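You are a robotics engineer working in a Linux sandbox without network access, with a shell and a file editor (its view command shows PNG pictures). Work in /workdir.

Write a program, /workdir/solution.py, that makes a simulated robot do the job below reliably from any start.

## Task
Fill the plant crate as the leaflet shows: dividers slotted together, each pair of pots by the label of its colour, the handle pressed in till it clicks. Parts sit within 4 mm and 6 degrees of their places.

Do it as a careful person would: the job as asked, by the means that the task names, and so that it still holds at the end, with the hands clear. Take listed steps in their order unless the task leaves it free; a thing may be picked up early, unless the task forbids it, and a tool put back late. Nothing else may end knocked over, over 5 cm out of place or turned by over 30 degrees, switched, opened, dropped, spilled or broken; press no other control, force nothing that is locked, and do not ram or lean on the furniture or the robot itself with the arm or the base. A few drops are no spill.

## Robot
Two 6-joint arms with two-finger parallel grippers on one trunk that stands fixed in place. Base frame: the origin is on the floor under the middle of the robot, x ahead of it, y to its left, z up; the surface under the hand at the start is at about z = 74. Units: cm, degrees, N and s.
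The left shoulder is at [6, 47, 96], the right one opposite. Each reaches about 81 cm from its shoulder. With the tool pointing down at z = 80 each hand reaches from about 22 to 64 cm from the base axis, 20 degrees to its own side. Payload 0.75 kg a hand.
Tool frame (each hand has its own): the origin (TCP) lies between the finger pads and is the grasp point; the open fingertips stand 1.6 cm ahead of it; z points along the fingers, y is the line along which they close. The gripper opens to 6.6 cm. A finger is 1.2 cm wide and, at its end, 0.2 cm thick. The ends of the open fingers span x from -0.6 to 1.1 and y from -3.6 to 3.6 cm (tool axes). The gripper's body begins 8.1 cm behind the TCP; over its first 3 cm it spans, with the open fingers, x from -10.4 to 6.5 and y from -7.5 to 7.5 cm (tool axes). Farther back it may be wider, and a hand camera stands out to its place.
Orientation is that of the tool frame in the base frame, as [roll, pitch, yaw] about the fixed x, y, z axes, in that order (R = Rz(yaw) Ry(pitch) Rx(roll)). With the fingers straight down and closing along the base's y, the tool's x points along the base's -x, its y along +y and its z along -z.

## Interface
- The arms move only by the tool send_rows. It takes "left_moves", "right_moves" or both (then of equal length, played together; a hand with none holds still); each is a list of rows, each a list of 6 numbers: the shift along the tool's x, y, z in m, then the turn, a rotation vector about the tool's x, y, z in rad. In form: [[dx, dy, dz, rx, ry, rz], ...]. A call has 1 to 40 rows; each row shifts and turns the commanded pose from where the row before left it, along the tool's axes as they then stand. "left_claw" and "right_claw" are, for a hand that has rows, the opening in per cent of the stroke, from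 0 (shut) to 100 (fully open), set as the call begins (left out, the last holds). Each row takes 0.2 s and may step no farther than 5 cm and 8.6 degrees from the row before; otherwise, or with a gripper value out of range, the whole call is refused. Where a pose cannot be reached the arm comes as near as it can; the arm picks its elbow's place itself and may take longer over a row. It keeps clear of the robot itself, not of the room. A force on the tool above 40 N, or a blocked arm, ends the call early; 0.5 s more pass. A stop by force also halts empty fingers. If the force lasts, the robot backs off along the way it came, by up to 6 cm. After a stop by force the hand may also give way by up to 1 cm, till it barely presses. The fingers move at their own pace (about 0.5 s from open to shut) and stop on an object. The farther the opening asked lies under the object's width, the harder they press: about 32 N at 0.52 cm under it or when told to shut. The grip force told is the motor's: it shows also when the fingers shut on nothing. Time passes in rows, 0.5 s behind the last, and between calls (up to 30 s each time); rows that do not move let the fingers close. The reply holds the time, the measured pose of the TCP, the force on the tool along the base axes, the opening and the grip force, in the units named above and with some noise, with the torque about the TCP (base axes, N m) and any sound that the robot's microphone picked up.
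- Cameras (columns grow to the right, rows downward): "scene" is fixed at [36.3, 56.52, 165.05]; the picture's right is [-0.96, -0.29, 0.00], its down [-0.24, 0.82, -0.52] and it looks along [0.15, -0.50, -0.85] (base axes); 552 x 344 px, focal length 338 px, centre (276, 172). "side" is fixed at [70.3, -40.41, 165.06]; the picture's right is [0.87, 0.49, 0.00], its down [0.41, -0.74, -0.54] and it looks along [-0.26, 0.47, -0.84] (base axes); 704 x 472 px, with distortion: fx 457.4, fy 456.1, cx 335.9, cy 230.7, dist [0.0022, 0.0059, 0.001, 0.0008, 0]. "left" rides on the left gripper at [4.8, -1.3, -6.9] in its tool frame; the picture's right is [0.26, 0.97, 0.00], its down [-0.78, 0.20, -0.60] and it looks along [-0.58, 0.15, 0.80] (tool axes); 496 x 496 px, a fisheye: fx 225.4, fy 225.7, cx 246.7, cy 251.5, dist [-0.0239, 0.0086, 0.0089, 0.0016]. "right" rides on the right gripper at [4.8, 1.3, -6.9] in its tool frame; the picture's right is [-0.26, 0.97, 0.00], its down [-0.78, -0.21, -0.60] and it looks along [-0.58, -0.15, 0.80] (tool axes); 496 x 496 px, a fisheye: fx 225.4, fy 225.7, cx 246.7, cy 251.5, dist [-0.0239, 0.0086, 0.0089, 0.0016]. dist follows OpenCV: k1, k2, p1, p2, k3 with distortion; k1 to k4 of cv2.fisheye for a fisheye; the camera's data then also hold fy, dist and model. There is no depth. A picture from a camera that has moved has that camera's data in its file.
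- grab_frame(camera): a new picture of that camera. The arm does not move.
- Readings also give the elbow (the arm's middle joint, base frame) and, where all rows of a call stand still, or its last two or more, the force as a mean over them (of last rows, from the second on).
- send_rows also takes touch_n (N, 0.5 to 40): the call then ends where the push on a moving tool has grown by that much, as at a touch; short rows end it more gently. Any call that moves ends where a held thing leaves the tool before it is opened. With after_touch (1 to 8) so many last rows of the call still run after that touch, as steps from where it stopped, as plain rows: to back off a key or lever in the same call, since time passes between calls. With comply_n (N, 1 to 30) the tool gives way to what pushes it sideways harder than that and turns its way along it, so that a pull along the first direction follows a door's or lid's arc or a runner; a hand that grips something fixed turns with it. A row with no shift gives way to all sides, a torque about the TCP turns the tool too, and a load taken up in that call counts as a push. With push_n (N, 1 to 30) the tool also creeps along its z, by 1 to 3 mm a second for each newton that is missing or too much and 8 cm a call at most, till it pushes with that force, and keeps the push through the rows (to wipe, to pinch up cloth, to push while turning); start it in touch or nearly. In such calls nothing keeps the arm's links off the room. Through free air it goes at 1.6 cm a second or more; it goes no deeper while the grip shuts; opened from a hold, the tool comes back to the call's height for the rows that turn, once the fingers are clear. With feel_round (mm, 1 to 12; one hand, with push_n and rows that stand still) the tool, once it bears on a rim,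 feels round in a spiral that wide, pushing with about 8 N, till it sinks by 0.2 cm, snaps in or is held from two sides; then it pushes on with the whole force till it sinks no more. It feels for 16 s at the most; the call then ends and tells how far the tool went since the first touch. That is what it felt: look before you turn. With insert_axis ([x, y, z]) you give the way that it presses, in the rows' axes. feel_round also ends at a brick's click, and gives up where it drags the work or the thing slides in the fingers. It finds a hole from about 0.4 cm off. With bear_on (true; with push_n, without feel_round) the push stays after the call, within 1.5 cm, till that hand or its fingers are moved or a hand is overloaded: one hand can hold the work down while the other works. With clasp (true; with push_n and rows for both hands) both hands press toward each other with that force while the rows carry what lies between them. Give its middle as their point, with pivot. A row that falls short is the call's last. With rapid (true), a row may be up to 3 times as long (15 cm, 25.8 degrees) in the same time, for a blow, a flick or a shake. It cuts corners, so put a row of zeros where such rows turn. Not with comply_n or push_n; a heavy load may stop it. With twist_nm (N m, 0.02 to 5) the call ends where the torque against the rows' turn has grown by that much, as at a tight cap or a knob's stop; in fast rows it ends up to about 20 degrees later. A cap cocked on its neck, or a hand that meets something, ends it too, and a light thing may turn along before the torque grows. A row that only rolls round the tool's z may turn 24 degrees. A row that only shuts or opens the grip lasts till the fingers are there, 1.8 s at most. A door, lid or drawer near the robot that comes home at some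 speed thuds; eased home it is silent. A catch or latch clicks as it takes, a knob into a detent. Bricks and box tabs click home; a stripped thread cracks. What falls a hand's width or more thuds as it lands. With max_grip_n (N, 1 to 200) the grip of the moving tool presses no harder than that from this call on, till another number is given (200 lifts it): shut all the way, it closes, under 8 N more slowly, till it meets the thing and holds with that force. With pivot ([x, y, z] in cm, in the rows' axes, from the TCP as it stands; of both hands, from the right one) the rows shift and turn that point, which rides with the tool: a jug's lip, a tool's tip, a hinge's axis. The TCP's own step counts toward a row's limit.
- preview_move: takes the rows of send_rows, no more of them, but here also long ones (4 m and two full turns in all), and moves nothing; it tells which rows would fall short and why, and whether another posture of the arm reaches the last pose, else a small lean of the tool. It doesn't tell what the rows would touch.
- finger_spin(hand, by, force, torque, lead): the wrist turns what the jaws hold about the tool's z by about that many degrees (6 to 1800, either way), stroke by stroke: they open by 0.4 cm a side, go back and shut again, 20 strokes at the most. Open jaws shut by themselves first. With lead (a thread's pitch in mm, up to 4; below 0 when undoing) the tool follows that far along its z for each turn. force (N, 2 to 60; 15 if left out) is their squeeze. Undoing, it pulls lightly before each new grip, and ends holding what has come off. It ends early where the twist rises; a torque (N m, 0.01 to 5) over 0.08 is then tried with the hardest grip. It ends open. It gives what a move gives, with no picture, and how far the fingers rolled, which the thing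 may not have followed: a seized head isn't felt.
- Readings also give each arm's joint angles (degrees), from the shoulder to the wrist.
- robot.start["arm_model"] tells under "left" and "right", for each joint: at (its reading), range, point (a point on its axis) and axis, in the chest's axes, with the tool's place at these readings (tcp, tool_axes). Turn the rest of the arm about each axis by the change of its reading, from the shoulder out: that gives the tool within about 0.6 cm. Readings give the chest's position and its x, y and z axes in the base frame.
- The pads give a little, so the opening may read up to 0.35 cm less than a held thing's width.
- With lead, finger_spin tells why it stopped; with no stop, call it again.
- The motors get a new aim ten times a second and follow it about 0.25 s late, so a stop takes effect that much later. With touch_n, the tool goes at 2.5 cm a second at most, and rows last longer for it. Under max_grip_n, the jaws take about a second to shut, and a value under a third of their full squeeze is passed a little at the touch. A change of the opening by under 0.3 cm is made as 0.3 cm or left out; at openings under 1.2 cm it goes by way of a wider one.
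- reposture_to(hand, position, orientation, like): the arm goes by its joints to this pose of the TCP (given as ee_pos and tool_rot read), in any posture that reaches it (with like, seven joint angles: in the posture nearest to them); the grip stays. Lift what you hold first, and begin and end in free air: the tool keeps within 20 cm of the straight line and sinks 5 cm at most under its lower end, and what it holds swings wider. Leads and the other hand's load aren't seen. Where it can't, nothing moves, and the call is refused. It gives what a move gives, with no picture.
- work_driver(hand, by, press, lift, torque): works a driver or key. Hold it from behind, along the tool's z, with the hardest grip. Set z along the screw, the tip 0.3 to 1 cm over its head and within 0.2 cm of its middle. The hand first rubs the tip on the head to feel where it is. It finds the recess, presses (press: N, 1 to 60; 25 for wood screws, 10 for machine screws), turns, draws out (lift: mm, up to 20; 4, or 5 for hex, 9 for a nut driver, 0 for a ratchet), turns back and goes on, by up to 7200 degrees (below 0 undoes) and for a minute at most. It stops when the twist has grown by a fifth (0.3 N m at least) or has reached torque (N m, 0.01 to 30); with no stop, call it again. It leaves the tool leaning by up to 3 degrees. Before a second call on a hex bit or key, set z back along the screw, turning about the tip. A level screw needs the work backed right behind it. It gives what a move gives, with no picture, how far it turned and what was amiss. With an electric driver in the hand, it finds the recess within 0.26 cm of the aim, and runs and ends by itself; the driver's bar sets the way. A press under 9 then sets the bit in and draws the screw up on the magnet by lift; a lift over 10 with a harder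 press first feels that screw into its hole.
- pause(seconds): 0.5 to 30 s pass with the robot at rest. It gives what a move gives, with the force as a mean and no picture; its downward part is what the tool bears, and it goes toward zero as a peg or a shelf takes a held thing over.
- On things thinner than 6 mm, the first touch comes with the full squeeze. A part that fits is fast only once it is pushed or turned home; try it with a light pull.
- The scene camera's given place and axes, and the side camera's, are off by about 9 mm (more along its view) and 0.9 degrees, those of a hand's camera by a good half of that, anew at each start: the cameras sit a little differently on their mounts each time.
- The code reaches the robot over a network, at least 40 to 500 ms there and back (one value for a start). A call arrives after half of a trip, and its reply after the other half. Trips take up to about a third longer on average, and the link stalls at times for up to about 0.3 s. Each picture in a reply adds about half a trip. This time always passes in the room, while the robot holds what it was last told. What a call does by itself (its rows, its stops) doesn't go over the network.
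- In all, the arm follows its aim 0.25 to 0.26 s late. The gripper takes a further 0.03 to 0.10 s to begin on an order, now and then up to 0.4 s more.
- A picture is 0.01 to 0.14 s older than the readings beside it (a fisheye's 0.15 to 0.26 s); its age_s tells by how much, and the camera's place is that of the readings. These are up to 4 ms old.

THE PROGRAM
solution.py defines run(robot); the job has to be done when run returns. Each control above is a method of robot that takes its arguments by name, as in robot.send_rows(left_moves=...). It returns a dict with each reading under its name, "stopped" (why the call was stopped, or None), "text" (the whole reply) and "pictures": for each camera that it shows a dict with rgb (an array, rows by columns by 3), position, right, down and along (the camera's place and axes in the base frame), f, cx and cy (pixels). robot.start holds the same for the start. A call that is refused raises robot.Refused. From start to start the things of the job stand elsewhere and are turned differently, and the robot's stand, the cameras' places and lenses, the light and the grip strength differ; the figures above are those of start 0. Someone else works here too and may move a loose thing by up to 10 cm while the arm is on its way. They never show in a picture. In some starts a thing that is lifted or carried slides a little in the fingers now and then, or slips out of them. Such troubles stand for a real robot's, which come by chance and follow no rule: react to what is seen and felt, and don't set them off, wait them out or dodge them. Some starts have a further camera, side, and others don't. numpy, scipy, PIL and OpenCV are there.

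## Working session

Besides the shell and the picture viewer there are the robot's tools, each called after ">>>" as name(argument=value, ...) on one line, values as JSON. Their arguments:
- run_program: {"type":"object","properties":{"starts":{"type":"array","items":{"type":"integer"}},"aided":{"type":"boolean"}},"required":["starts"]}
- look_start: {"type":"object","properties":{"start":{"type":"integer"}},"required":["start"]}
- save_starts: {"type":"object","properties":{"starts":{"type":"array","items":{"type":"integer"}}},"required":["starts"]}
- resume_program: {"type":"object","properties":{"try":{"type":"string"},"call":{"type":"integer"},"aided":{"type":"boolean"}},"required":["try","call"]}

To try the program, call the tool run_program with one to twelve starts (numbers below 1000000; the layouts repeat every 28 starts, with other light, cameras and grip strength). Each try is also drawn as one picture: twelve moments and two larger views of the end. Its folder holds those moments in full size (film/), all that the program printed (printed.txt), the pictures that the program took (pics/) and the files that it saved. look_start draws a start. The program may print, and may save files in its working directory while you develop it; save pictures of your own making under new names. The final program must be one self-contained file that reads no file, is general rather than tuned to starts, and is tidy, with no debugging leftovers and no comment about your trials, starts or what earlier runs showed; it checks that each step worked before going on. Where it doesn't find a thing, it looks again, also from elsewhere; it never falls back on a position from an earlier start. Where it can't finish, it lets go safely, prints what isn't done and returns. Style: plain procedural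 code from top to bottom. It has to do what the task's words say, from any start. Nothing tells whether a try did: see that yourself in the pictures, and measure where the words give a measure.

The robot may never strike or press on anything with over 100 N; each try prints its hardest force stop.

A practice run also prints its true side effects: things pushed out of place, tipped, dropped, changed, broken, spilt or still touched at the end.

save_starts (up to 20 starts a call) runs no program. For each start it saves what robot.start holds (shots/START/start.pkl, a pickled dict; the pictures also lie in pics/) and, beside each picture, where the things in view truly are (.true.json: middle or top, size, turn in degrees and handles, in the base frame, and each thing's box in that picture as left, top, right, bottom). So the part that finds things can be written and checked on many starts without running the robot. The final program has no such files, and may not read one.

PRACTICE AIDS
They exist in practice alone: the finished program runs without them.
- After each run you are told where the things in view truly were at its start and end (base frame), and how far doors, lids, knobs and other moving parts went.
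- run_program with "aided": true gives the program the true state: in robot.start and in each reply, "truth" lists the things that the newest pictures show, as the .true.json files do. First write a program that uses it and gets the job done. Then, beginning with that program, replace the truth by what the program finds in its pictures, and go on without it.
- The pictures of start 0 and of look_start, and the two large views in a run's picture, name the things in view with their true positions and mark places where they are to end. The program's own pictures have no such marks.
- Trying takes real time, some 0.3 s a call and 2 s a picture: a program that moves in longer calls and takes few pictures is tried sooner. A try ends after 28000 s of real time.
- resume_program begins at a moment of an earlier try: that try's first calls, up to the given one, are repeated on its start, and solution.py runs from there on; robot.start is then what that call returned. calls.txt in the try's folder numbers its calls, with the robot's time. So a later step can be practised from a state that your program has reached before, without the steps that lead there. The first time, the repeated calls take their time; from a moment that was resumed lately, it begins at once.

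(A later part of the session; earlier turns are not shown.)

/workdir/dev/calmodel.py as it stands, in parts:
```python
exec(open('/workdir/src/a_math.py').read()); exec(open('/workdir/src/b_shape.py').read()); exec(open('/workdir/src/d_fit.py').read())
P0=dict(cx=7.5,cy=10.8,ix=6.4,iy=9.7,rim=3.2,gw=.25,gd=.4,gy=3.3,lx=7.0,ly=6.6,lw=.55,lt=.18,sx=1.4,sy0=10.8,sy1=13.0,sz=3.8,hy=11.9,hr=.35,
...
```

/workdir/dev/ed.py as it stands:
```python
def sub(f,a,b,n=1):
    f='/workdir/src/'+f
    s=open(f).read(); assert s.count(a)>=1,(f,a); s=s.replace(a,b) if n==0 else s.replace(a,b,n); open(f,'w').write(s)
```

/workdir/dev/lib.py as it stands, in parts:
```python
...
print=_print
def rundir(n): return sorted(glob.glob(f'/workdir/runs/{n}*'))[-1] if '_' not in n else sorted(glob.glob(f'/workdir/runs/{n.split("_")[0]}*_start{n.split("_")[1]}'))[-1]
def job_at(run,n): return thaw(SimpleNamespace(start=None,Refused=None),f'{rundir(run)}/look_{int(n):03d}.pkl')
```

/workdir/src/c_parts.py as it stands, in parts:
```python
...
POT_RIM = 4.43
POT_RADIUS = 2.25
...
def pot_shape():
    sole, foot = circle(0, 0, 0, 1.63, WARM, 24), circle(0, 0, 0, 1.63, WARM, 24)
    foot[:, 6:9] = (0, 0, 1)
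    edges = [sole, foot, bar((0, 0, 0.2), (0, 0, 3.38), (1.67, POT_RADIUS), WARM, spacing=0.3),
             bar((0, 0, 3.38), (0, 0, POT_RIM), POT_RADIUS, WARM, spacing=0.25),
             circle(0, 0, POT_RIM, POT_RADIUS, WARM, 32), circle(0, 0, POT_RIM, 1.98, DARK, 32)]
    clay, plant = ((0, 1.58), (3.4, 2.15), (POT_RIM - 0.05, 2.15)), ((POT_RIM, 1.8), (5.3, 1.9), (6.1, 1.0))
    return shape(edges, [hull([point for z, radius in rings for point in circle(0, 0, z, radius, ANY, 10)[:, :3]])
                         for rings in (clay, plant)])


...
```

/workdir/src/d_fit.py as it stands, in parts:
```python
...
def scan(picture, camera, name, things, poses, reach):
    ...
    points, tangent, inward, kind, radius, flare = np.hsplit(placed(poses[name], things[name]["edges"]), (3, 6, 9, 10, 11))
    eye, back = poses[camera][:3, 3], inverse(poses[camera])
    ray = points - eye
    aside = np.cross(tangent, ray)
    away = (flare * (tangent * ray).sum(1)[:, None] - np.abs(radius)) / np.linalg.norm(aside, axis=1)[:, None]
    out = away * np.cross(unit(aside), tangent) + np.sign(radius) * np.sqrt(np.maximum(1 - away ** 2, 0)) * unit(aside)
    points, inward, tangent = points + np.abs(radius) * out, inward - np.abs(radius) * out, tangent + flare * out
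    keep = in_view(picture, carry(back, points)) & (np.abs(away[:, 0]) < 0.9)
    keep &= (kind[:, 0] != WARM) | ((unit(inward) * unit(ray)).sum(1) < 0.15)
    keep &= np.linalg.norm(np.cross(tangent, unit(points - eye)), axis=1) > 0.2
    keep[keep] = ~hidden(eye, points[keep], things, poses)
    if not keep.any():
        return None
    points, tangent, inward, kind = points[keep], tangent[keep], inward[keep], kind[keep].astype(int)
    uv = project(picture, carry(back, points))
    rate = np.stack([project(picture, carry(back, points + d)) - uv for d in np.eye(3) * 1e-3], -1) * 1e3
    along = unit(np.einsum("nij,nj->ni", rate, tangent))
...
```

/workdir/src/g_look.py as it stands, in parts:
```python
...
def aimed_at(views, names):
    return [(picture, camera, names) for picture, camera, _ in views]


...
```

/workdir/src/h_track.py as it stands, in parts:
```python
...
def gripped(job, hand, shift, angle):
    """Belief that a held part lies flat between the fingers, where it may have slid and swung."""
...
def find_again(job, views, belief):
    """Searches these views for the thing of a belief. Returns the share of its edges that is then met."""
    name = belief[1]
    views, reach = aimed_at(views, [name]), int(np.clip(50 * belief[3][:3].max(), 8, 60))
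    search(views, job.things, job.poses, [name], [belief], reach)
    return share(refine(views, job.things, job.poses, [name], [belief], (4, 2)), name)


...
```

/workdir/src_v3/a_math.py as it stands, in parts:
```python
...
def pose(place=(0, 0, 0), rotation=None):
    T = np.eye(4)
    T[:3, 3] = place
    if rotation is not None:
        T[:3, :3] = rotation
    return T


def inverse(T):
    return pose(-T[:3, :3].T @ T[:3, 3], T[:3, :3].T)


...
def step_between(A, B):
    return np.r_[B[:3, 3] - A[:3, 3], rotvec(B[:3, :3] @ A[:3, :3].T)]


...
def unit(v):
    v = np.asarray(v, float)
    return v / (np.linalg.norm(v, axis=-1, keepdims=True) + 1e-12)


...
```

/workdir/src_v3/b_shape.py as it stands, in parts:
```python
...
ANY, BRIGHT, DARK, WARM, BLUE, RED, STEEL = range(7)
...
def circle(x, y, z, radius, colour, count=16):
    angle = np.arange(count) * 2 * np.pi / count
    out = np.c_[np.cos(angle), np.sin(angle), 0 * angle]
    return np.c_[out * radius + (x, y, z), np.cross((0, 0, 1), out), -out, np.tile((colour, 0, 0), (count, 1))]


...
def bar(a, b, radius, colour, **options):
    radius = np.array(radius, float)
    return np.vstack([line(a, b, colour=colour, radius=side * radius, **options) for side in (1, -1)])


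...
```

```bash
cd /workdir; cat src/j_task.py; cat dev/lib.py dev/ed.py dev/sum.sh
```

```text
# ---------------------------------------------------------------- grasps and seats

CELLS = [(colour, pose((x, y, FLOOR))) for colour, y in ROWS.items() for x in (3.3, -3.3)]
SOCKET_DEPTH = 2.2
POT_WIDTH = 4.42


def short_grasp(lean):
    return fingertips_at((0, 2.0, 0.9), facing(-90, lean))


def long_grasp(lean):
    return fingertips_at((0, 5.2, 1.35), facing(-90, lean))


def label_grasp(lean):
    return fingertips_at((0, lean / 50, 6.6 + lean / 60), facing(-90, lean))


def wall_grasp(lean):
    return fingertips_at((-6.96, min(5.0, lean / 3), RIM - 1.6), facing(-90, lean))


def handle_grasp(lean):
    return pose((0, 1.0, HANDLE_BAR), turn(y=-lean) @ facing(-90, -4)) @ pose((-0.28, 0, -0.2))


def press_grasp(lean):
    """The fingertips astride the handle's bar."""
    return pose((0, 0, HANDLE_BAR + 0.85), facing(-90, lean)) @ pose((-0.775 if lean > 0 else 0.2, 0, -TIP))


def pot_grasp(lean):
    return pose((0, 0, 3.9), facing(0, lean)) @ pose((-0.2, 0, -0.8))


def short_seat(y):
    return pose((0, y, FLOOR), turn(z=90))


def label_seat(colour):
    return pose((6.97, ROWS[colour], FLOOR))


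def turned_to(hand, T, yaw=0.0):
    """An upright pot's pose, turned so that its x points away from the hand's shoulder, or by yaw beside that."""
    away = T[:2, 3] - hand.points[SHOULDER, :2]
    return pose(T[:3, 3], turn(z=np.degrees(np.arctan2(away[1], away[0])) + yaw - heading(T)) @ T[:3, :3])


# ---------------------------------------------------------------- pots


def upright(job, name):
    return job.poses[name][2, 2] > 0.9


def pot_stays(job, name):
    level = pose((0, 0, 2.2), job.poses[name][:3, :3].T @ job.poses["board"][:3, :3])
    return stays(job, name, (0.6, 0.6, 0.02), (0.05, 0.05, 0.1 if upright(job, name) else 8), level)


def room_for(job, name, T, gap):
    return clearance(job, carry(T, gripper_points(gap)), [name])


def hand_for(job, name):
    """The hand that handles a pot: the right one, unless it is a long way off and the left one is nearer."""
    left, right = (np.linalg.norm(job.poses[name][:3, 3] - hand.points[SHOULDER]) for hand in job.hands)
    return job.hands[not (right > 71.5 and left < right)]


def pick_pot(job, hand, name, place):
    """Takes an upright pot by its rim, with a lean that also reaches that place, from a side that leaves room."""
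    gap, options = 5.8 if from_crate(job.poses["crate"], job.poses[name][:3, 3]) < 1 else STROKE, []
    for yaw in range(-60, 61, 15):
        T = turned_to(hand, job.poses[name], yaw)
        lean = best_lean(hand, pot_grasp, [T, place], 10)
        cramped = max(0, 0.7 - room_for(job, name, T @ pot_grasp(lean), gap))
        beyond = max(0, stretch(hand, T @ pot_grasp(lean)) - REACH)
        options.append((abs(yaw) / 3 + abs(lean - 10) + 60 * (cramped + beyond), T, lean))
    _, job.poses[name], lean = min(options, key=lambda option: option[0])
    job.seats.pop(name, None)
    take(job, hand, name, pot_grasp(lean), pot_stays, gap, POT_WIDTH, SOFT_GRIP, 8.5)


def pick_lying_pot(job, hand, name):
    """Takes a pot that lies on its side with a slant at which the hand can stand it up. Returns where it can."""
    T, options = job.poses[name], []
    for slant in range(35, 66, 5):
        for flip, grasp in enumerate((pot_grasp(slant), pose(rotation=turn(z=180)) @ pot_grasp(-slant))):
            ways = [T @ grasp, backed(T @ grasp, 4.5), raised(T @ grasp, 6)]
            if all(attainable(hand, way) for way in ways):
                cramped = max(0, 1.5 - room_for(job, name, T @ grasp, STROKE))
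                options.append((abs(slant - 47) + 10 * flip + 30 * cramped, grasp))
    for _, grasp in sorted(options, key=lambda option: option[0]):
        for spot in free_spots(job, hand, T[:3, 3], [name], 5):
            for yaw in (0, -30, 30, -60, 60, -90, 90, -120, 120, 180):
                place = turned_to(hand, pose(spot, job.poses["board"][:3, :3]), yaw)
                swing = np.linalg.norm(rotvec(place[:3, :3] @ T[:3, :3].T))
                if (swing < 2.4 and room_for(job, name, place @ grasp, STROKE) > 1.2
                        and all(attainable(hand, way) for way in (place @ grasp, raised(place @ grasp, 7)))):
                    take(job, hand, name, grasp, pot_stays, STROKE, POT_WIDTH, SOFT_GRIP, 8.5)
                    return place
    hand.lost = name
    raise Trouble("a pot lies where the hand can't stand it up")


def stand_up(job, name):
    hand = hand_for(job, name)
    set_down(job, hand, pick_lying_pot(job, hand, name), STROKE)
    travel(job, hand, [reachable(hand, turned_to(hand, job.poses[name]) @ backed(pot_grasp(10), 9))])
    look(job, [hand])
    forget(job, name)
    gather_pots(job)


def park_pot(job, name, goal):
    """Sets a pot down on the nearest free spot out of the crate's way."""
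    hand = hand_for(job, name)
    spots = free_spots(job, hand, job.poses[name][:3, 3], [name], 5)
    spot = next((spot for spot in spots if from_way(job, goal, spot) > 6), None)
    if spot is None:
        raise Trouble("there is no room for a pot beside the crate")
    place = turned_to(hand, pose(spot, job.poses["board"][:3, :3]))
    pick_pot(job, hand, name, place)
    set_down(job, hand, place, STROKE)
    if look(job, [hand], [pot_stays(job, name)])[name] < 0.4:
        hand.lost = name
        raise Trouble("a pot didn't stay where it was set down")


def pot_for(job, index):
    """The pot for a cell: each goes by its colour, and one that is in a cell keeps it."""
    names = list(job.pots)
    merit = [[job.pots[name][list(ROWS).index(colour)] / (job.pots[name].sum() + 5)
              + 0.3 * (np.linalg.norm((job.poses["crate"] @ cell - job.poses[name])[:3, 3]) < 2)
              for name in names] for colour, cell in CELLS]
    return names[linear_sum_assignment(merit, maximize=True)[1][index]]


def pot_error(job, name, cell):
    return np.linalg.norm(off_seat(job, name, cell, np.zeros(3))[:2]) if name in job.seats else np.inf


def plant_pot(job, index):
    cell = CELLS[index][1]
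    for name in list(job.pots):
        if not upright(job, name):
            stand_up(job, name)
    name = pot_for(job, index)
    if pot_error(job, name, cell) < 0.27:
        return
    hand = job.hands[1] if name in job.seats else hand_for(job, name)
    seat = inverse(job.poses["crate"]) @ turned_to(hand, job.poses["crate"] @ cell)
    pick_pot(job, hand, name, job.poses["crate"] @ raised(seat, 3))
    travel(job, hand, [holding_at(job, hand, seat, (0, 0, 3.6))], 7.5)
    look(job, [hand])
    for _ in range(3):
        move(hand, [holding_at(job, hand, seat, (0, 0, 0.4))], 0.2, 0.8)
        look(job, [hand])
        off = feet_of(job, hand, seat, np.zeros(3))
        trace("   pot over", off * 10)
        if np.linalg.norm(off[:2]) < 0.18:
            break
    stroke(hand, [holding_at(job, hand, seat, (0, 0, -0.15))], 0.3, True)
    leave_in(job, hand, 5.8, [hand], (0.3, 0.3, 0.05), 0.3)
    trace(name, "seated", step_between(seat, job.seats[name]) * MM)
    if pot_error(job, name, cell) > 0.27:
        raise Trouble("a pot stands off the middle of its cell")


def check_pots(job):
    """Looks at all six pots in the crate, and sets right those that have been pushed."""
    right = job.hands[1]
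    make_way(job, right)
    travel(job, right, [reachable(right, turned_to(right, job.poses["crate"]) @ pose((-4, 0, 14), facing(0, 10)))],
           gap=STROKE)
    look(job, [right], [seated(job, name, (0.15, 0.15, 0.03), 0.2) for name in job.pots])
    trace("pots", [round(10 * pot_error(job, pot_for(job, k), cell), 1) for k, (_, cell) in enumerate(CELLS)])
    for index, (_, cell) in enumerate(CELLS):
        if pot_error(job, pot_for(job, index), cell) > 0.31:
            plant_pot(job, index)


# ---------------------------------------------------------------- the crate


def from_crate(crate, points):
    """How far these points are from the crate's walls and sockets, seen from above."""
    local = np.abs(carry(inverse(crate), points))[..., :2]
    return np.min([np.linalg.norm(np.maximum(local - half, 0), axis=-1) for half in ((7.5, 10.8), (1.4, 13))], axis=0)


def from_way(job, goal, points):
    """How far these points are from the area that the crate sweeps on its way to the goal."""
    step = step_between(job.poses["crate"], goal)
    return np.min([from_crate(nudge(job.poses["crate"], step * part), points) for part in np.linspace(0, 1, 12)], axis=0)


def awkwardness(job, crate):
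    """How much the hands must lean to fill the crate at this pose; up to 1 is fine."""
    left, right = job.hands
    need = max(stretch(left, crate @ short_seat(-3.3) @ short_grasp(26)),
               stretch(left, crate @ label_seat("yellow") @ label_grasp(34)),
               stretch(right, turned_to(right, crate @ CELLS[0][1]) @ pot_grasp(30)))
    return max(0.6, 1 + (need - REACH) / 9)


def work_place(job):
    """Pose of the crate on the board at which the arms reach all that goes into it without much lean."""
    board, best = job.poses["board"], (np.inf, None)
    rack = carry(board, [(x, RACK_Y - 10.5, 0) for x in (-12, -11, -10, 5)])
    pots = np.array([job.poses[name][:3, 3] for name in job.pots])
    toil = np.array([0.4 if hand_for(job, name) is job.hands[0] else 0.04 for name in job.pots])
    for x in np.arange(-9.5, 2, 0.5):
        for y in np.arange(-10, 7, 0.5):
            for yaw in (0, 4, 8, 12):
                crate = board @ pose((x, y, 0), turn(z=yaw))
                way = np.linalg.norm(crate[:2, 3] - job.poses["crate"][:2, 3])
                cost = awkwardness(job, crate) + 0.005 * way + 0.002 * yaw + 0.03 * max(0, -8 - x + yaw / 6)
                if cost < best[0] and from_crate(crate, rack).min() > 1.0:
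                    cost += toil[from_way(job, crate, pots) < 4].sum()
                    best = min(best, (cost, crate), key=lambda option: option[0])
    return best[1]


def shift_crate(job):
    """Draws the crate by its near wall to where both arms reach it well."""
    left, right = job.hands
    goal = work_place(job)
    for name in list(job.pots):
        if from_way(job, goal, job.poses[name][:3, 3]) < 4 and not upright(job, name):
            stand_up(job, name)
        if from_way(job, goal, job.poses[name][:3, 3]) < 4:
            park_pot(job, name, goal)
    make_way(job, left, goal)
    grasp = wall_grasp(best_lean(left, wall_grasp, [job.poses["crate"], goal]))
    travel(job, left, [reachable(left, raised(job.poses["crate"] @ grasp, 4.5), REACH + 0.5)], gap=3.6)
    expected = job.poses["crate"]
    look(job, [left, right])
    if np.abs(step_between(expected, job.poses["crate"])).max() > 1:
        raise Trouble("the crate has been moved")
    move(left, [raised(job.poses["crate"] @ grasp, 2.5), job.poses["crate"] @ grasp], 0.35, 1.0)
    set_gap(left, 0, max_grip_n=HARD_GRIP)
    trace("   gap", left.gap)
    if abs(left.gap - 1.05) < 0.25:
        grip = inverse(true_pose(left)) @ job.poses["crate"]
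        stroke(left, [raised(true_pose(left), 0.3), raised(goal, 0.3) @ inverse(grip), goal @ inverse(grip)],
               [0.3, 1.2, 0.3], True)
        now = inverse(job.poses["board"]) @ true_pose(left) @ grip
        job.poses["crate"] = job.poses["board"] @ pose((*now[:2, 3], 0), turn(z=heading(now)))
    let_go(job, left, 3.6)
    look(job, [left, right])
    trace("crate at", step_between(goal, job.poses["crate"]) * DEG, awkwardness(job, goal), awkwardness(job, job.poses["crate"]))
    if awkwardness(job, job.poses["crate"]) > max(0.9, awkwardness(job, goal) + 0.15):
        raise Trouble("the crate didn't come within reach")


# ---------------------------------------------------------------- dividers, labels and handle


def fetch(job, name, mouth, grasp_at, lean, width, gap, tip=0.0):
    """Takes a part from where it stands and brings it over its opening in the crate."""
    left, right = job.hands
    if left.holds != name:
        tip = pose(rotation=turn(y=tip))
        places = [raised(job.poses[name] @ tip, 3), job.poses["crate"] @ raised(mouth, 0.6)]
        take(job, left, name, grasp_at(best_lean(left, grasp_at, places, lean)), racked, gap, width, HARD_GRIP, tip=tip)
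        pull_up(left, 3.4)
    travel(job, left, [holding_at(job, left, mouth, (0, 0, 2.0))])
    look(job, [left, right])
    checkpoint(job)


def entered(job, mouth, feet):
    """Tells whether the held part's feet are in their openings."""
    look(job, job.hands)
    off = feet_of(job, job.hands[0], mouth, feet)
    trace("   entered", off.ravel() * 10)
    return off[:, 2].max() < -0.4 and np.abs(off[:, :2]).max() < 0.4


def draw_out(job, mouth, feet):
    """Lifts the held part till its feet are clear of their openings."""
    left = job.hands[0]
    pull_up(left, 1.2 - feet_of(job, left, mouth, feet)[:, 2].min())


def tip_in(job, mouth, feet, edge, sway, effort):
    """Tilts the held plate, sets its low edge down short of the opening, slides it across and to and fro
    so that it drops in, and stands it up."""
    left, side = job.hands[0], np.sign(edge)
    pivot, tilt = np.array([edge, 0, 0]), turn(y=15 * side)
    move(left, [holding_at(job, left, mouth, (-0.25 * side, 0, 0.6), tilt=tilt, pivot=pivot)], 0.25, 1.0)
    look(job, [left])
    trace("   hover", feet_of(job, left, mouth, feet + pivot).ravel() * 10)
    way = [(-0.22, 0, 0.3, 0, 0), (-0.22, 0, 0, 0, 0.8), (0.05, 0, 0, 2.2, 1.2), (0.05, sway, -0.1, 1.5, 1.6),
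           (0.05, -sway, -0.1, 1.2, 1.8)]
    stops = [holding_at(job, left, mouth, (x * side, y, z), (across * side * effort, 0, -down * effort), tilt, pivot)
             for x, y, z, across, down in way]
    stops.append(holding_at(job, left, mouth, (0, 0, -0.6), (0.5 * side, 0, -2)))
    stroke(left, stops, [0.3, 0.25, 0.2, 0.25, 0.25, 0.4], True)
    return entered(job, mouth, feet)


def lower_plate(job, seat, feet):
    """Lowers the held plate, wiggling it where it catches. Tells whether it reached its seat."""
    left, wiggle = job.hands[0], []
    for attempt in range(4):
        way = wiggle + [(0, 0, 0)]
        stroke(left, [holding_at(job, left, seat, offset, (0, 0, -1.5 - attempt)) for offset in way], 0.3, True)
        look(job, job.hands)
        off = feet_of(job, left, seat, feet)
        trace("   lowered", off.ravel() * 10)
        if off[:, 2].max() < 0.3 and off[:, 2].mean() < 0.17:
            return True
        size, depth = 0.2 + 0.05 * attempt, off[:, 2].mean() - 0.2
        wiggle = [(x * size, y * size, depth) for x, y in ((0, 1), (0, -1), (1, 0), (-1, 0), (1, 1), (-1, -1))]
    return False


def fit_plate(job, name, seat, feet, edge, sway):
    """Brings the held divider or label into its seat and leaves it there."""
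    mouth = raised(seat, RIM - FLOOR)
    for attempt in range(5):
        if tip_in(job, mouth, feet, edge, sway, 1 + 0.2 * attempt) and lower_plate(job, seat, feet):
            break
        draw_out(job, mouth, feet)
    else:
        raise Trouble(f"the {name} doesn't go in")
    leave_in(job, job.hands[0], 2.0, job.hands, (0.07, 0.07, 0.2), 1.0)
    trace(name, "seated", step_between(seat, job.seats[name]) * MM)
    if off_seat(job, name, seat, feet)[:, 2].mean() > 0.27:
        raise Trouble(f"the {name} stands too high")


def fit_divider(job, name, seat, grasp_at, half, edge, tip=0.0):
    fetch(job, name, raised(seat, RIM - FLOOR), grasp_at, 10, 0.33, 2.4, tip)
    fit_plate(job, name, seat, np.array([(0, half, 0), (0, -half, 0)]), edge, 0.3)


def fit_label(job, colour):
    name, seat = job.labels[colour], label_seat(colour)
    fetch(job, name, raised(seat, RIM - FLOOR), label_grasp, 16, 0.22, 2.4)
    fit_plate(job, name, seat, np.zeros((1, 3)), -0.145, 0.0)


def fit_handle(job):
    """Stands the handle in its sockets."""
    left, right = job.hands
    mouth, feet = pose((0, 0, SOCKET_TOP)), np.array([(0, HANDLE_LEG, 0), (0, -HANDLE_LEG, 0)])
    fetch(job, "handle", mouth, handle_grasp, 15, 1.72, 4.5)
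    for _ in range(5):
        for _ in range(3):
            move(left, [holding_at(job, left, mouth, (0, 0, 0.5))], 0.15, 0.5)
            look(job, job.hands)
            trace("   hover", feet_of(job, left, mouth, feet).ravel() * 10)
            if np.abs(feet_of(job, left, mouth, feet)[:, :2]).max() < 0.2:
                break
        stroke(left, [holding_at(job, left, mouth, (0, 0, -1.1))], 0.25, True)
        if entered(job, mouth, feet):
            break
        draw_out(job, mouth, feet)
    else:
        raise Trouble("the handle doesn't go into its sockets")
    left.heard = ""
    stroke(left, [holding_at(job, left, mouth, (0, 0, -SOCKET_DEPTH), (0, 0, -2))], 0.4, True)
    look(job, job.hands)
    leave_in(job, left, 4.5, job.hands, 0.15, 1.0)
    trace("handle seated", step_between(raised(mouth, -SOCKET_DEPTH), job.seats["handle"]) * MM)
    if off_seat(job, "handle", mouth, feet)[:, 2].max() > -1:
        raise Trouble("the handle doesn't stand in both sockets")


def press_handle(job):
    """Presses on the handle's bar, harder and harder, till it clicks."""
    left, right = job.hands
    if "snap" in left.heard:
        return
    grasp = press_grasp(best_lean(left, press_grasp, [raised(job.poses["handle"], 2)], 5))
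    move(left, [raised(job.poses["handle"] @ grasp, 2)], 0.5, 1.5, gap=1.1)
    look(job, job.hands, [seated(job, "handle", 0.1, 0.7)])
    move(left, [raised(job.poses["handle"] @ grasp, 0.4)], 0.2, 0.6)
    stroke(left, [raised(job.poses["handle"] @ grasp, -0.3)], 0.3, True)
    top, start = command_for(left, left.read, left.joints), left.read
    for force in range(12, 45, 6):
        reply = send(left, [pushing(left, top, (0, 0, -force + less)) for less in (4, 2, 0, 0)])
        trace("   press", force, step_between(start, left.read) * MM, reply["left_contact_force"], left.gap)
        if "snap" in left.heard or reply["short"] or left.read[2, 3] < start[2, 3] - 2:
            break
    send(left, [pushing(left, top, (0, 0, -force / 2)), top])
    left.aim = start
    stroke(left, [raised(true_pose(left), 4)], 1.5)
    look(job, job.hands, [seated(job, "handle", 0.15, 1.0)])
    trace("handle pressed", step_between(pose((0, 0, SOCKET_TOP - SOCKET_DEPTH)), job.seats["handle"]) * MM, left.heard)
    if "snap" not in left.heard:
        raise Trouble("the handle hasn't clicked")


def label_colours(job):
    """Which label has which colour; two have to be seen clearly."""
    head = np.array([(0, y, z) for y in np.linspace(-1.6, 1.6, 7) for z in (6.8, 7.4, 8.0)])
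    names, votes, left = [name for name in job.things if name.startswith("label")], 0, job.hands[0]
    for along, yaw in ((27, 0), (33, -20), (24, 20), (30, 0)):
        votes = votes + np.array([tint_of(job, job.views, carry(job.poses[name], head),
                                          ({key: job.things[key] for key in job.things if key != name}, job.poses))
                                  for name in names])
        trace("label votes", votes.round().tolist())
        rows, colours = linear_sum_assignment(votes, maximize=True)
        if np.median(votes[rows, colours]) > 8:
            return {list(ROWS)[colour]: name for name, colour in zip(names, colours)}
        travel(job, left, [lookout(job, left, along, yaw) @ pose((6, 0, 0))])
        look(job, [left], [racked(job, name) for name in names])
    raise Trouble("the labels' colours can't be told")

import glob,pickle,json,os,time
for _f in sorted(glob.glob('/workdir/src/[a-y]_*.py')): exec(compile(open(_f).read(),_f,'exec'))
np.set_printoptions(precision=2,suppress=True,linewidth=200)
def load(f):
    c=json.load(open(f[:-4]+'.json')); c['rgb']=cv2.imread(f)[:,:,::-1].copy(); return c
def cam_pose(c): return pose(c['position'],Rotation.from_matrix(np.array([c['right'],c['down'],c['along']]).T).as_matrix())
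def truth(s):
    th={}
    for f in glob.glob(f'/workdir/shots/{s}/pics/*.true.json'):
        for t in json.load(open(f))['things']: th[(t['name'],tuple(t['centre']))]=t
    return list(th.values())
def start(s): return pickle.load(open(f'/workdir/shots/{s}/start.pkl','rb'))
def draw(pic,cam,things,poses,names=None,s=3):
    im=cv2.resize(pic['rgb'][:,:,::-1],None,fx=s,fy=s,interpolation=cv2.INTER_CUBIC)
    for n in names or things:
        if not len(things[n]['edges']): continue
        l=scan(pic,cam,n,things,poses,2)
        if l is None: continue
        o,t=nearest_edges(l['strength'])
        for (u,v),oo,tt in zip(l['uv'],o,t):
            cv2.circle(im,(int((u+.5)*s*16-8),int((v+.5)*s*16-8)),int(7*s),(0,255,0) if abs(oo)<.9 and tt>.3 else (0,0,255),-1,cv2.LINE_AA,4)
    return im
exec(compile(open('/workdir/dev/harness.py').read(),'harness','exec'))
print=_print
def rundir(n): return sorted(glob.glob(f'/workdir/runs/{n}*'))[-1] if '_' not in n else sorted(glob.glob(f'/workdir/runs/{n.split("_")[0]}*_start{n.split("_")[1]}'))[-1]
def job_at(run,n): return thaw(SimpleNamespace(start=None,Refused=None),f'{rundir(run)}/look_{int(n):03d}.pkl')
def sub(f,a,b,n=1):
    f='/workdir/src/'+f
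    s=open(f).read(); assert s.count(a)>=1,(f,a); s=s.replace(a,b) if n==0 else s.replace(a,b,n); open(f,'w').write(s)
#!/bin/sh
# sum.sh run : the unusual lines of each log
for d in /workdir/runs/$1*; do echo "== $(basename $d)"; grep -E "TROUBLE|BINDS|SLIDE|STOP|KEY|CRATE|Stopped" $d/log.txt | grep -vE "heard snap|stops so far|KEY.*stopped in" | cut -c1-${2:-140} | head -${3:-30}; done
```

```bash
cd /workdir/dev; python3 - <<'E'
from ed import sub
sub('d_fit.py',"keep &= (kind[:, 0] != WARM) | ((unit(inward) * unit(ray)).sum(1) < 0.15)","keep &= (kind[:, 0] != WARM) | (radius[:, 0] != 0) | ((unit(inward) * unit(ray)).sum(1) < 0.15)")
sub('c_parts.py',"""    sole, foot = circle(0, 0, 0, 1.63, WARM, 24), circle(0, 0, 0, 1.63, WARM, 24)
    foot[:, 6:9] = (0, 0, 1)
    edges = [sole, foot, bar((0, 0, 0.2), (0, 0, 3.38), (1.67, POT_RADIUS), WARM, spacing=0.3),
             bar((0, 0, 3.38), (0, 0, POT_RIM), POT_RADIUS, WARM, spacing=0.25),
             circle(0, 0, POT_RIM, POT_RADIUS, WARM, 32), circle(0, 0, POT_RIM, 1.98, DARK, 32)]
""","""    ends = np.vstack([circle(0, 0, 0, 1.63, WARM, 24), circle(0, 0, POT_RIM, POT_RADIUS, WARM, 32)])
    sides = ends.copy()
    sides[:, 6:9] = np.outer(np.sign(1 - ends[:, 2]), (0, 0, 1))
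    edges = [ends, sides, circle(0, 0, POT_RIM, 1.98, DARK, 32),
             bar((0, 0, 0.2), (0, 0, 3.38), (1.67, POT_RADIUS), WARM, spacing=0.3),
             bar((0, 0, 3.38), (0, 0, POT_RIM), POT_RADIUS, WARM, spacing=0.25)]
""")
E
cat t_pots.py; ls; ls ../runs | tail -22
```

```text
# refit held / known pots in recorded looks: shares
from lib import *
import sys
out={}
for run in sys.argv[1:]:
    for f in sorted(glob.glob(rundir(run)+'/look_*.pkl')):
        job=job_at(run,f[-7:-4])
        for h in job.hands:
            if h.holds in job.pots and any(c==h.name for _,c,_ in job.views):
                t=refine(aimed_at(job.views,[h.holds]),job.things,job.poses,[h.holds],[gripped(job,h,0.15,1.5)],(3,2))
                low=job.poses[h.holds][2,3]-job.poses['board'][2,3]
                out.setdefault('pick' if low<.3 else 'cell' if low<2 else 'high',[]).append(share(t,h.holds))
for k,v in out.items(): print(k,len(v),np.percentile(v,[0,10,50,90]))
an1.py
an2.py
an3.py
an4.py
an5.py
cal1.pkl
cal1.py
cal2.pkl
cal2.py
cal3.py
cal4.py
cal5.py
cal6.py
cal7.py
calmodel.py
cam.py
ed.py
exp_base.py
harness.py
kin.py
lib.py
m1.png
m2.png
m3.png
mont.py
o_004_002.png
o_004_005.png
o_004_007.png
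o_004_011.png
o_004_013.png
o_004_017.png
o_004_019.png
o_004_024.png
o_004_026.png
o_004_029.png
o_004_031.png
o_004_035.png
o_004_037.png
o_004_039.png
o_004_043.png
o_004_045.png
o_004_049.png
o_007_005.png
o_007_007.png
o_007_010.png
o_007_013.png
o_007_015.png
o_007_018.png
o_007_020.png
o_007_023.png
o_007_025.png
o_007_027.png
o_007_030.png
o_007_032.png
o_007_035.png
o_007_039.png
o_007_041.png
o_007_044.png
o_007_046.png
o_007_050.png
o_007_052.png
o_007_055.png
o_007_057.png
o_007_059.png
o_007_063.png
o_007_066.png
o_007_068.png
o_007_072.png
o_007_075.png
o_007_079.png
o_007_081.png
o_007_084.png
o_007_086.png
o_007_089.png
o_007_091.png
show.py
sum.sh
t_board.py
t_comp.py
t_crop.py
t_h2.py
t_hand.py
t_held.py
t_held2.py
t_lying.py
t_pots.py
t_reach.py
t_survey.py
tab.py
x1.py
x10.py
x11.py
x12.py
x13.py
x2.py
x3.py
x4.py
x5.py
x6.py
x7.py
x8.py
x9.py
xx.py
028_start21
028_start26
028_start4
029_start26
030_start26
031_start1
031_start12
031_start2
031_start4
031_start5
031_start7
032_start10
032_start11
032_start13
032_start15
032_start16
032_start4
032_start6
032_start7
032_start8
032_start9
033_start4
```

```bash
cd /workdir/dev; rm o_00*.png; time python3 t_pots.py 032_7 032_8 032_10 032_15; cat t_held.py t_held2.py t_lying.py show.py
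```

```text
pick 28 [0.58 0.73 0.82 0.89]
cell 35 [0.5  0.58 0.67 0.77]
high 26 [0.54 0.59 0.75 0.83]
from lib import *
import sys
run=sys.argv[1]
for n in sys.argv[2:]:
    job=job_at(run,n); hand=[h for h in job.hands if h.holds][0]; name=hand.holds
    tool=job.poses[hand.name]@inverse(hand.mount); g0=hand.grip
    print(n,name,'grip',inverse(g0)[:3,3],'ang',np.degrees(rotvec((inverse(hand.grasp)@inverse(g0))[:3,:3])))
    for slides in ((1,),(3,1),(8,2.5),(5,2,1)):
        job.poses[name]=tool@g0; t0=time.time()
        for slide in slides: met=find_again(job,job.views,gripped(job,hand,0.15*slide,1.5*slide))
        t=refine(aimed_at(job.views,[name]),job.things,dict(job.poses),[name],[gripped(job,hand,0.15*slide,1.5*slide)],(2,))
        g=inverse(tool)@job.poses[name]
        print('   ',slides,round(met,2),t,(inverse(g)[:3,3]-inverse(g0)[:3,3])*10,(step_between(g0,g)*MM)[3:],round(time.time()-t0,2))
from lib import *
import sys
run=sys.argv[1]
for n in sys.argv[2:]:
    job=job_at(run,n); hand=[h for h in job.hands if h.holds][0]; name=hand.holds
    tool=job.poses[hand.name]@inverse(hand.mount); g0=hand.grip; res=[]
    for dz in np.arange(-.2,1.0,.15):
        for dx in (-.4,-.2,0,.2,.4):
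          for a in (-4,0,4):
            hand.grip=pose((dx,0,dz),turn(y=a))@g0; job.poses[name]=tool@hand.grip
            t=refine(aimed_at(job.views,[name]),job.things,job.poses,[name],[gripped(job,hand,0.15,1.5)],(4,3,2))
            g=inverse(tool)@job.poses[name]
            res.append((share(t,name),counts(t,name),(inverse(g)[:3,3]-inverse(g0)[:3,3])*10,(step_between(g0,g)*MM)[3:],job.poses[name]))
    res.sort(key=lambda r:-r[0]); print(n)
    for r in res[:6]: print('  ',round(r[0],2),*r[1:4])
    job.poses[name]=res[0][4]; p,c,_=job.views[0]
    cv2.imwrite('m1.png',np.hstack([draw(p,c,job.things,job.poses,[name],s=6)[::-1,::-1][250*6:380*6,190*6:290*6],cv2.resize(p['rgb'][:,:,::-1],None,fx=6,fy=6,interpolation=cv2.INTER_CUBIC)[::-1,::-1][250*6:380*6,190*6:290*6]]))
from lib import *
import sys
job=job_at('027_3',12); L,R=job.hands
def take(job,hand,name,grasp,*a): print('  slant',np.degrees(np.arccos(-grasp[2,2])).round(),'flip',grasp[1,1]<0,end=' ')
import lib; lib.take=take
for place in ((2,-47,-1.2),(-8,-47,-1.2),(-8,0,0)):
  for yaw in range(0,360,45):
    job.poses['pot 6']=job.poses['board']@lying(np.array(place),yaw); t=time.time(); print(place,yaw,end='')
    try: P=pick_lying_pot(job,R,'pot 6'); print(carry(inverse(job.poses['board']),P[:3,3]),round(heading(P)),round(time.time()-t,1))
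    except Trouble as e: print(e,round(time.time()-t,1))
# show.py run n[:cam][:x0,y0,x1,y1] ... [-s scale] [-c cols] [-raw]   (crop in the turned picture)
from lib import *
import sys
a=sys.argv[1:]; s=2; cols=2; raw=False
if '-s' in a: i=a.index('-s'); s=float(a[i+1]); del a[i:i+2]
if '-c' in a: i=a.index('-c'); cols=int(a[i+1]); del a[i:i+2]
if '-raw' in a: a.remove('-raw'); raw=True
ims=[]
for w in a[1:]:
    w=w.split(':'); job=job_at(a[0],w[0])
    for p,c,_ in job.views:
        if len(w)>1 and w[1] and c[0]!=w[1]: continue
        im=(cv2.resize(p['rgb'][:,:,::-1],None,fx=s,fy=s,interpolation=cv2.INTER_CUBIC) if raw else draw(p,c,job.things,job.poses,s=s))[::-1,::-1]
        x0,y0,x1,y1=[int(float(v)*s) for v in (w[2].split(',') if len(w)>2 else (0,100,496,496))]
        im=im[y0:y1,x0:x1].copy(); cv2.putText(im,f'{w[0]} {c}',(3,14),0,0.5,(0,255,255),1); ims.append(im)
H=max(i.shape[0] for i in ims);W=max(i.shape[1] for i in ims)
ims=[np.pad(i,((0,H-i.shape[0]),(0,W-i.shape[1]),(0,0))) for i in ims]; cols=min(cols,len(ims))
while len(ims)%cols: ims.append(ims[0]*0)
cv2.imwrite('/workdir/dev/m1.png',np.vstack([np.hstack(ims[i:i+cols]) for i in range(0,len(ims),cols)]))
real	0m13.951s
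user	0m12.309s
sys	0m0.732s
```

```bash
cd /workdir/dev; cat > t_held3.py <<'E'
from lib import *
import sys
def cands(job,hand):
    name, tool = hand.holds, job.poses[hand.name] @ inverse(hand.mount)
    views=aimed_at(job.views,[name]); down=unit(-tool[2,:3]*(1,0,1)); grip=hand.grip; res=[]
    for slide in (0,0.3,0.6,0.9,1.2):
        hand.grip=pose(down*slide)@grip; job.poses[name]=tool@hand.grip
        met=find_again(job,job.views,gripped(job,hand,0.15,2.0))
        g=inverse(tool)@job.poses[name]
        res.append((met,(inverse(g)[:3,3]-inverse(grip)[:3,3])*10,(step_between(grip,g)*MM)[3:]))
    hand.grip=grip
    return res
for run in sys.argv[1:]:
    tt=[]
    for f in sorted(glob.glob(rundir(run)+'/look_*.pkl')):
        job=job_at(run,f[-7:-4])
        for h in job.hands:
            if h.holds and any(c==h.name for _,c,_ in job.views):
                t=time.time(); r=cands(job,h); tt.append(time.time()-t)
                far=[x for x in r if np.linalg.norm(x[1]-r[0][1])>2]
                b=max(far,key=lambda x:x[0]) if far else None
                if b is not None and b[0]>r[0][0]-0.03: print(run,f[-7:-4],h.holds,round(r[0][0],2),r[0][1],r[0][2],'->',round(b[0],2),b[1],b[2])
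    print(run,len(tt),np.mean(tt))
E
(python3 t_held3.py 032_15 032_7 > o1.txt &  python3 t_held3.py 032_8 032_10 > o2.txt; wait); cat o1.txt o2.txt; grep -E "SLIDE|label" ../runs/032_start15/log.txt | grep -v look | head -40
```

```text
032_15 030 first short divider 0.81 [-0.13 -0.25 -0.19] [ 0.02 -0.33  0.16] -> 0.8 [-0.66  0.82  3.16] [0.05 1.   0.37]
032_15 035 first short divider 0.69 [-0.19  0.02 -0.1 ] [-0.22  0.36  0.  ] -> 0.7 [-0.8   0.4   2.45] [-0.11 -1.08  0.16]
032_15 037 first short divider 0.93 [-0.24 -0.03  0.07] [-0.09 -0.19  0.15] -> 0.95 [-0.98  1.38  4.4 ] [0.04 1.13 0.4 ]
032_15 043 first short divider 0.71 [-0.05 -0.06 -0.06] [-0.05  0.08 -0.06] -> 0.71 [-0.72 -0.24  2.29] [-0.09 -1.06  0.2 ]
032_15 058 second short divider 0.79 [-0.36  0.02  0.1 ] [-0.2  -0.01  0.  ] -> 0.76 [-0.88  0.3   2.36] [-0.11 -0.64  0.12]
032_15 060 second short divider 0.93 [-0.28 -0.02 -0.06] [-0.14 -0.07  0.1 ] -> 0.92 [-0.8   0.73  2.96] [-0.05  0.7   0.28]
032_15 067 second short divider 0.95 [-0.3  -0.03 -0.11] [-0.11 -0.06  0.17] -> 0.96 [-1.04  1.37  4.03] [0.02 1.28 0.4 ]
032_15 089 long divider 0.9 [-0.21 -0.05 -0.17] [-0.1  -0.09  0.11] -> 0.87 [-0.74  0.69  3.19] [-0.03  0.65  0.28]
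032_15 092 long divider 0.69 [-0.06  0.04 -0.05] [-0.18  0.03  0.  ] -> 0.72 [-0.74  0.29  2.98] [-0.1  -1.09  0.12]
032_15 198 pot 4 0.77 [-0.35 -0.14  0.73] [ 0.03  0.09 -0.  ] -> 0.77 [-1.89  0.34  3.62] [ 0.07  0.78 -0.03]
032_15 243 label 3 0.69 [-0.13 -0.11 -0.35] [ 0.   -0.12  0.02] -> 0.67 [-0.39  0.34  1.69] [-0.01 -0.26  0.12]
032_15 279 label 1 0.68 [ 0.12 -0.15  0.47] [-0.03  2.5  -0.06] -> 0.81 [-0.23  1.86  7.32] [-0.34  1.56  0.05]
032_15 282 label 1 0.57 [-0.02 -0.84  1.45] [-0.   -1.16  0.06] -> 0.59 [-0.24 -0.34  6.8 ] [-0.02 -0.58  0.06]
032_15 64 0.38492539152503014
032_7 044 first short divider 0.77 [-0.1  -0.01 -0.05] [-0.05 -0.18  0.08] -> 0.89 [-0.62  0.58  3.49] [0.1  0.78 0.35]
032_7 051 first short divider 0.89 [-0.2   0.03  0.22] [-0.04  0.06  0.08] -> 0.94 [-0.64  0.47  2.93] [0.18 0.87 0.13]
032_7 073 second short divider 0.92 [-0.2   0.02  0.18] [-0.03  0.    0.08] -> 0.92 [-0.64  0.44  2.82] [0.19 0.69 0.15]
032_7 079 second short divider 0.92 [-0.24  0.02  0.15] [-0.11  0.01  0.11] -> 0.92 [-0.68  0.45  2.79] [0.12 0.68 0.17]
032_7 094 long divider 0.79 [ 0.01 -0.03 -0.45] [ 0.22 -0.03  0.12] -> 0.78 [-0.52  0.49  3.29] [0.32 0.81 0.36]
032_7 101 long divider 0.79 [-0.05 -0.04 -0.14] [ 0.12 -0.12  0.19] -> 0.83 [-0.87  0.76  5.15] [0.32 1.21 0.52]
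032_7 220 label 2 0.85 [ 0.07 -0.18 -0.41] [ 0.32 -0.48  0.06] -> 0.84 [-0.14  0.47  1.65] [ 0.3  -0.91  0.16]
032_7 250 label 3 0.8 [-0.05  0.12  0.1 ] [ 0.06 -0.24  0.06] -> 0.79 [-0.3   0.53  2.07] [0.14 0.03 0.17]
032_7 275 label 1 0.79 [-0.24  0.1   0.13] [-0.44  0.05  0.06] -> 0.77 [-0.39  1.22  1.86] [-0.31  1.1   0.14]
032_7 61 0.3645878189899882
032_8 046 first short divider 0.94 [-0.18 -0.03 -0.04] [-0.01 -0.16  0.11] -> 0.93 [-0.63  0.83  3.83] [0.08 0.45 0.27]
032_8 053 first short divider 0.94 [-0.14  0.01  0.17] [-0.12 -0.12  0.  ] -> 0.95 [-0.59  0.89  3.51] [0.07 0.69 0.09]
032_8 059 first short divider 0.71 [-0.09  0.   -0.02] [ 0.01 -0.05  0.05] -> 0.69 [-0.54  0.05  2.1 ] [-0.07 -0.72  0.13]
032_8 068 second short divider 0.93 [-0.1  -0.01 -0.  ] [-0.   -0.15  0.15] -> 0.9 [-0.57  0.87  4.06] [0.08 0.42 0.33]
032_8 075 second short divider 0.94 [-0.16 -0.   -0.02] [-0.11  0.01 -0.02] -> 0.95 [-0.61  0.88  3.32] [0.09 0.79 0.09]
032_8 100 long divider 0.73 [-0.02 -0.    0.12] [ 0.04  0.   -0.08] -> 0.74 [-0.41  0.21  3.14] [ 0.12 -1.35  0.12]
032_8 103 long divider 0.56 [ 0.02 -1.02 -0.04] [ 0.11 -0.13 -0.03] -> 0.6 [-0.74  0.76  5.04] [-0.02 -1.69  0.17]
032_8 225 label 2 0.74 [-0.07 -0.17 -0.19] [ 0.13 -0.06  0.04] -> 0.72 [-0.07 -0.05  6.01] [ 0.09 -0.41  0.03]
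032_8 279 label 1 0.74 [-0.26 -0.16 -0.2 ] [-0.38 -0.23  0.04] -> 0.73 [-0.34  1.1   1.85] [-0.33  0.94  0.08]
032_8 60 0.3889997045199076
032_10 040 first short divider 0.81 [-0.23 -0.04 -0.2 ] [-0.05 -0.23  0.17] -> 0.82 [-0.77  0.88  2.83] [0.01 0.49 0.35]
032_10 047 first short divider 0.93 [-0.31  0.06  0.13] [-0.18  0.11  0.2 ] -> 0.94 [-0.72  0.93  2.36] [0.02 1.07 0.23]
032_10 056 first short divider 0.72 [0.01 0.01 0.03] [-0.16  0.   -0.09] -> 0.78 [-0.59 -0.13  2.18] [-0.04 -1.29  0.12]
032_10 065 second short divider 0.88 [-0.18 -0.   -0.05] [-0.1  -0.2   0.17] -> 0.9 [-0.74  0.58  3.24] [-0.04  0.57  0.34]
032_10 070 second short divider 0.72 [-0.28  0.01 -0.04] [-0.24  0.1  -0.  ] -> 0.69 [-0.77  0.21  2.24] [-0.   -0.31  0.05]
032_10 072 second short divider 0.95 [-0.26  0.01  0.02] [-0.16  0.04  0.03] -> 0.95 [-0.7   0.57  2.66] [0.04 0.75 0.1 ]
032_10 096 long divider 0.82 [-0.17 -0.09 -0.3 ] [ 0.07 -0.2   0.15] -> 0.87 [-0.65  0.61  3.01] [0.29 0.72 0.37]
032_10 208 label 2 0.66 [-0.04  0.01  0.01] [-0.14  0.03 -0.02] -> 0.68 [-0.03 -0.12  3.1 ] [-0.19 -0.04 -0.02]
032_10 210 label 2 0.88 [-0.08  0.08  0.03] [-0.05  0.09 -0.03] -> 0.86 [-0.27  0.71  8.26] [-0.26 -2.02  0.08]
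032_10 213 label 2 0.67 [-0.22 -0.06  0.02] [-0.57 -0.11  0.07] -> 0.68 [-0.29  0.05  3.33] [-0.55 -0.02  0.09]
032_10 225 label 3 0.59 [-0.22 -0.45 -0.94] [ 0.38 -1.77  0.13] -> 0.58 [ 0.13 -0.57 12.42] [ 0.22 -1.12 -0.03]
032_10 247 label 1 0.82 [-0.07  0.05 -0.28] [ 0.17 -0.93 -0.01] -> 0.84 [-0.24  0.57  2.05] [ 0.14 -1.43  0.06]
032_10 260 label 1 0.69 [-0.29 -0.18 -0.26] [-0.15 -0.23  0.07] -> 0.7 [-0.41  0.98  1.43] [-0.06  0.96  0.14]
032_10 62 0.38674923681443735
label votes [[21.0, 0.0, 0.0], [0.0, 0.0, 19.0], [0.0, 19.0, 0.0]]
   SLIDE first short divider [-0.2   1.03  1.05] [-0.21  3.81  0.07]
   SLIDE second short divider [-0.41  1.01 -0.17] [-0.1   4.45  0.24]
   SLIDE pot 4 [ 1.4  -0.29  3.4 ] [-0.   -0.45  0.  ]
label 2 seated [ 0.17  0.22  1.85 -0.44 -0.19  0.3 ]
STEP 13 yellow label checkpoint 238
label 3 seated [ 0.04  0.37 -0.46  0.34  0.14  0.07]
STEP 14 green label checkpoint 267
   SLIDE label 1 [-0.16  0.31  4.29] [-0.3   0.48  0.03]
   SLIDE label 1 [-0.08 -1.36  3.16] [-0.23  0.76  0.01]
label 1 seated [ 5.32  5.47 -6.6   0.96 -1.77  0.57]
STEP 15 purple label checkpoint 289
```

```bash
cd /workdir; grep -hE "KEY" runs/03[12]*/log.txt | grep -v "heard" | sed -E 's/KEY [0-9]+ //' | cut -c1-230 | sort | uniq -c | sort -rn | head -40; grep -l preview dev/*.py; grep -rh "preview" runs/*/calls.txt | head -3
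```

```text
      8   stops so far 1
      7   stops so far 1, the hardest at 40 N
      3   stops so far 2
      2   stopped in row 6 (right hand) the held thing left the tool; the commanded pose is now the measured one
      1   stopped in row 7 (right hand) the held thing left the tool; the commanded pose is now the measured one
      1   stopped in row 5 (right hand) the held thing left the tool; the commanded pose is now the measured one
      1   stopped in row 4 (left hand) the force on the tool passed its limit at 40 N (the readings are from after the stop); the commanded pose is now the measured one
      1   stopped in row 17 (right hand) the arm was blocked; the commanded pose is now the measured one
      1   stopped in row 15 (right hand) the arm was blocked; the commanded pose is now the measured one
      1   stopped in row 12 (left hand) the force on the tool passed its limit at 40 N (the readings are from after the stop); the commanded pose is now the measured one
      1   right hand out of reach, approached as far as the arm can row 6 (row 6: joint 2 at its end (1 is at the shoulder); short by 1.0 cm and 1.0 degrees)
      1   right hand out of reach, approached as far as the arm can row 4 (row 4: the arm is stretched; short by 0.6 cm and 0.0 degrees)
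      1   right hand out of reach, approached as far as the arm can row 4 (row 4: the arm is stretched; short by 0.5 cm and 0.0 degrees)
      1   right hand out of reach, approached as far as the arm can row 3 (row 3: joint 2 at its end (1 is at the shoulder); short by 1.0 cm and 0.0 degrees)
      1   right hand out of reach, approached as far as the arm can row 2 (row 2: the arm is stretched; short by 0.8 cm and 0.0 degrees)
      1   right hand out of reach, approached as far as the arm can row 2 (row 2: joint 2 at its end (1 is at the shoulder); short by 1.2 cm and 1.0 degrees)
      1   right hand out of reach, approached as far as the arm can row 2 (row 2: joint 2 at its end (1 is at the shoulder); short by 1.1 cm and 1.0 degrees)
      1   right hand out of reach, approached as far as the arm can row 2 (row 2: joint 2 at its end (1 is at the shoulder); short by 0.9 cm and 0.0 degrees)
      1   right hand out of reach, approached as far as the arm can row 2 (row 2: joint 2 at its end (1 is at the shoulder); short by 0.6 cm and 1.0 degrees)
      1   right hand out of reach, approached as far as the arm can row 2 (row 2: joint 2 at its end (1 is at the shoulder); short by 0.4 cm and 0.0 degrees)
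      1   right hand out of reach, approached as far as the arm can row 17 (row 17: joint 2 at its end (1 is at the shoulder); short by 1.9 cm and 2.0 degrees)
      1   right hand out of reach, approached as far as the arm can row 16 (row 16: joint 2 at its end (1 is at the shoulder); short by 2.4 cm and 2.0 degrees)
      1   right hand out of reach, approached as far as the arm can row 1 (row 1: joint 3 at its end (1 is at the shoulder); short by 1.4 cm and 2.0 degrees)
      1   right hand out of reach, approached as far as the arm can row 1 (row 1: joint 3 at its end (1 is at the shoulder); short by 1.4 cm and 1.0 degrees)
      1   right hand out of reach, approached as far as the arm can row 1 (row 1: joint 3 at its end (1 is at the shoulder); short by 1.2 cm and 2.0 degrees)
      1   right hand out of reach, approached as far as the arm can row 1 (row 1: joint 3 at its end (1 is at the shoulder); short by 1.1 cm and 0.0 degrees)
      1   right hand out of reach, approached as far as the arm can row 1 (row 1: joint 3 at its end (1 is at the shoulder); short by 0.9 cm and 1.0 degrees)
```

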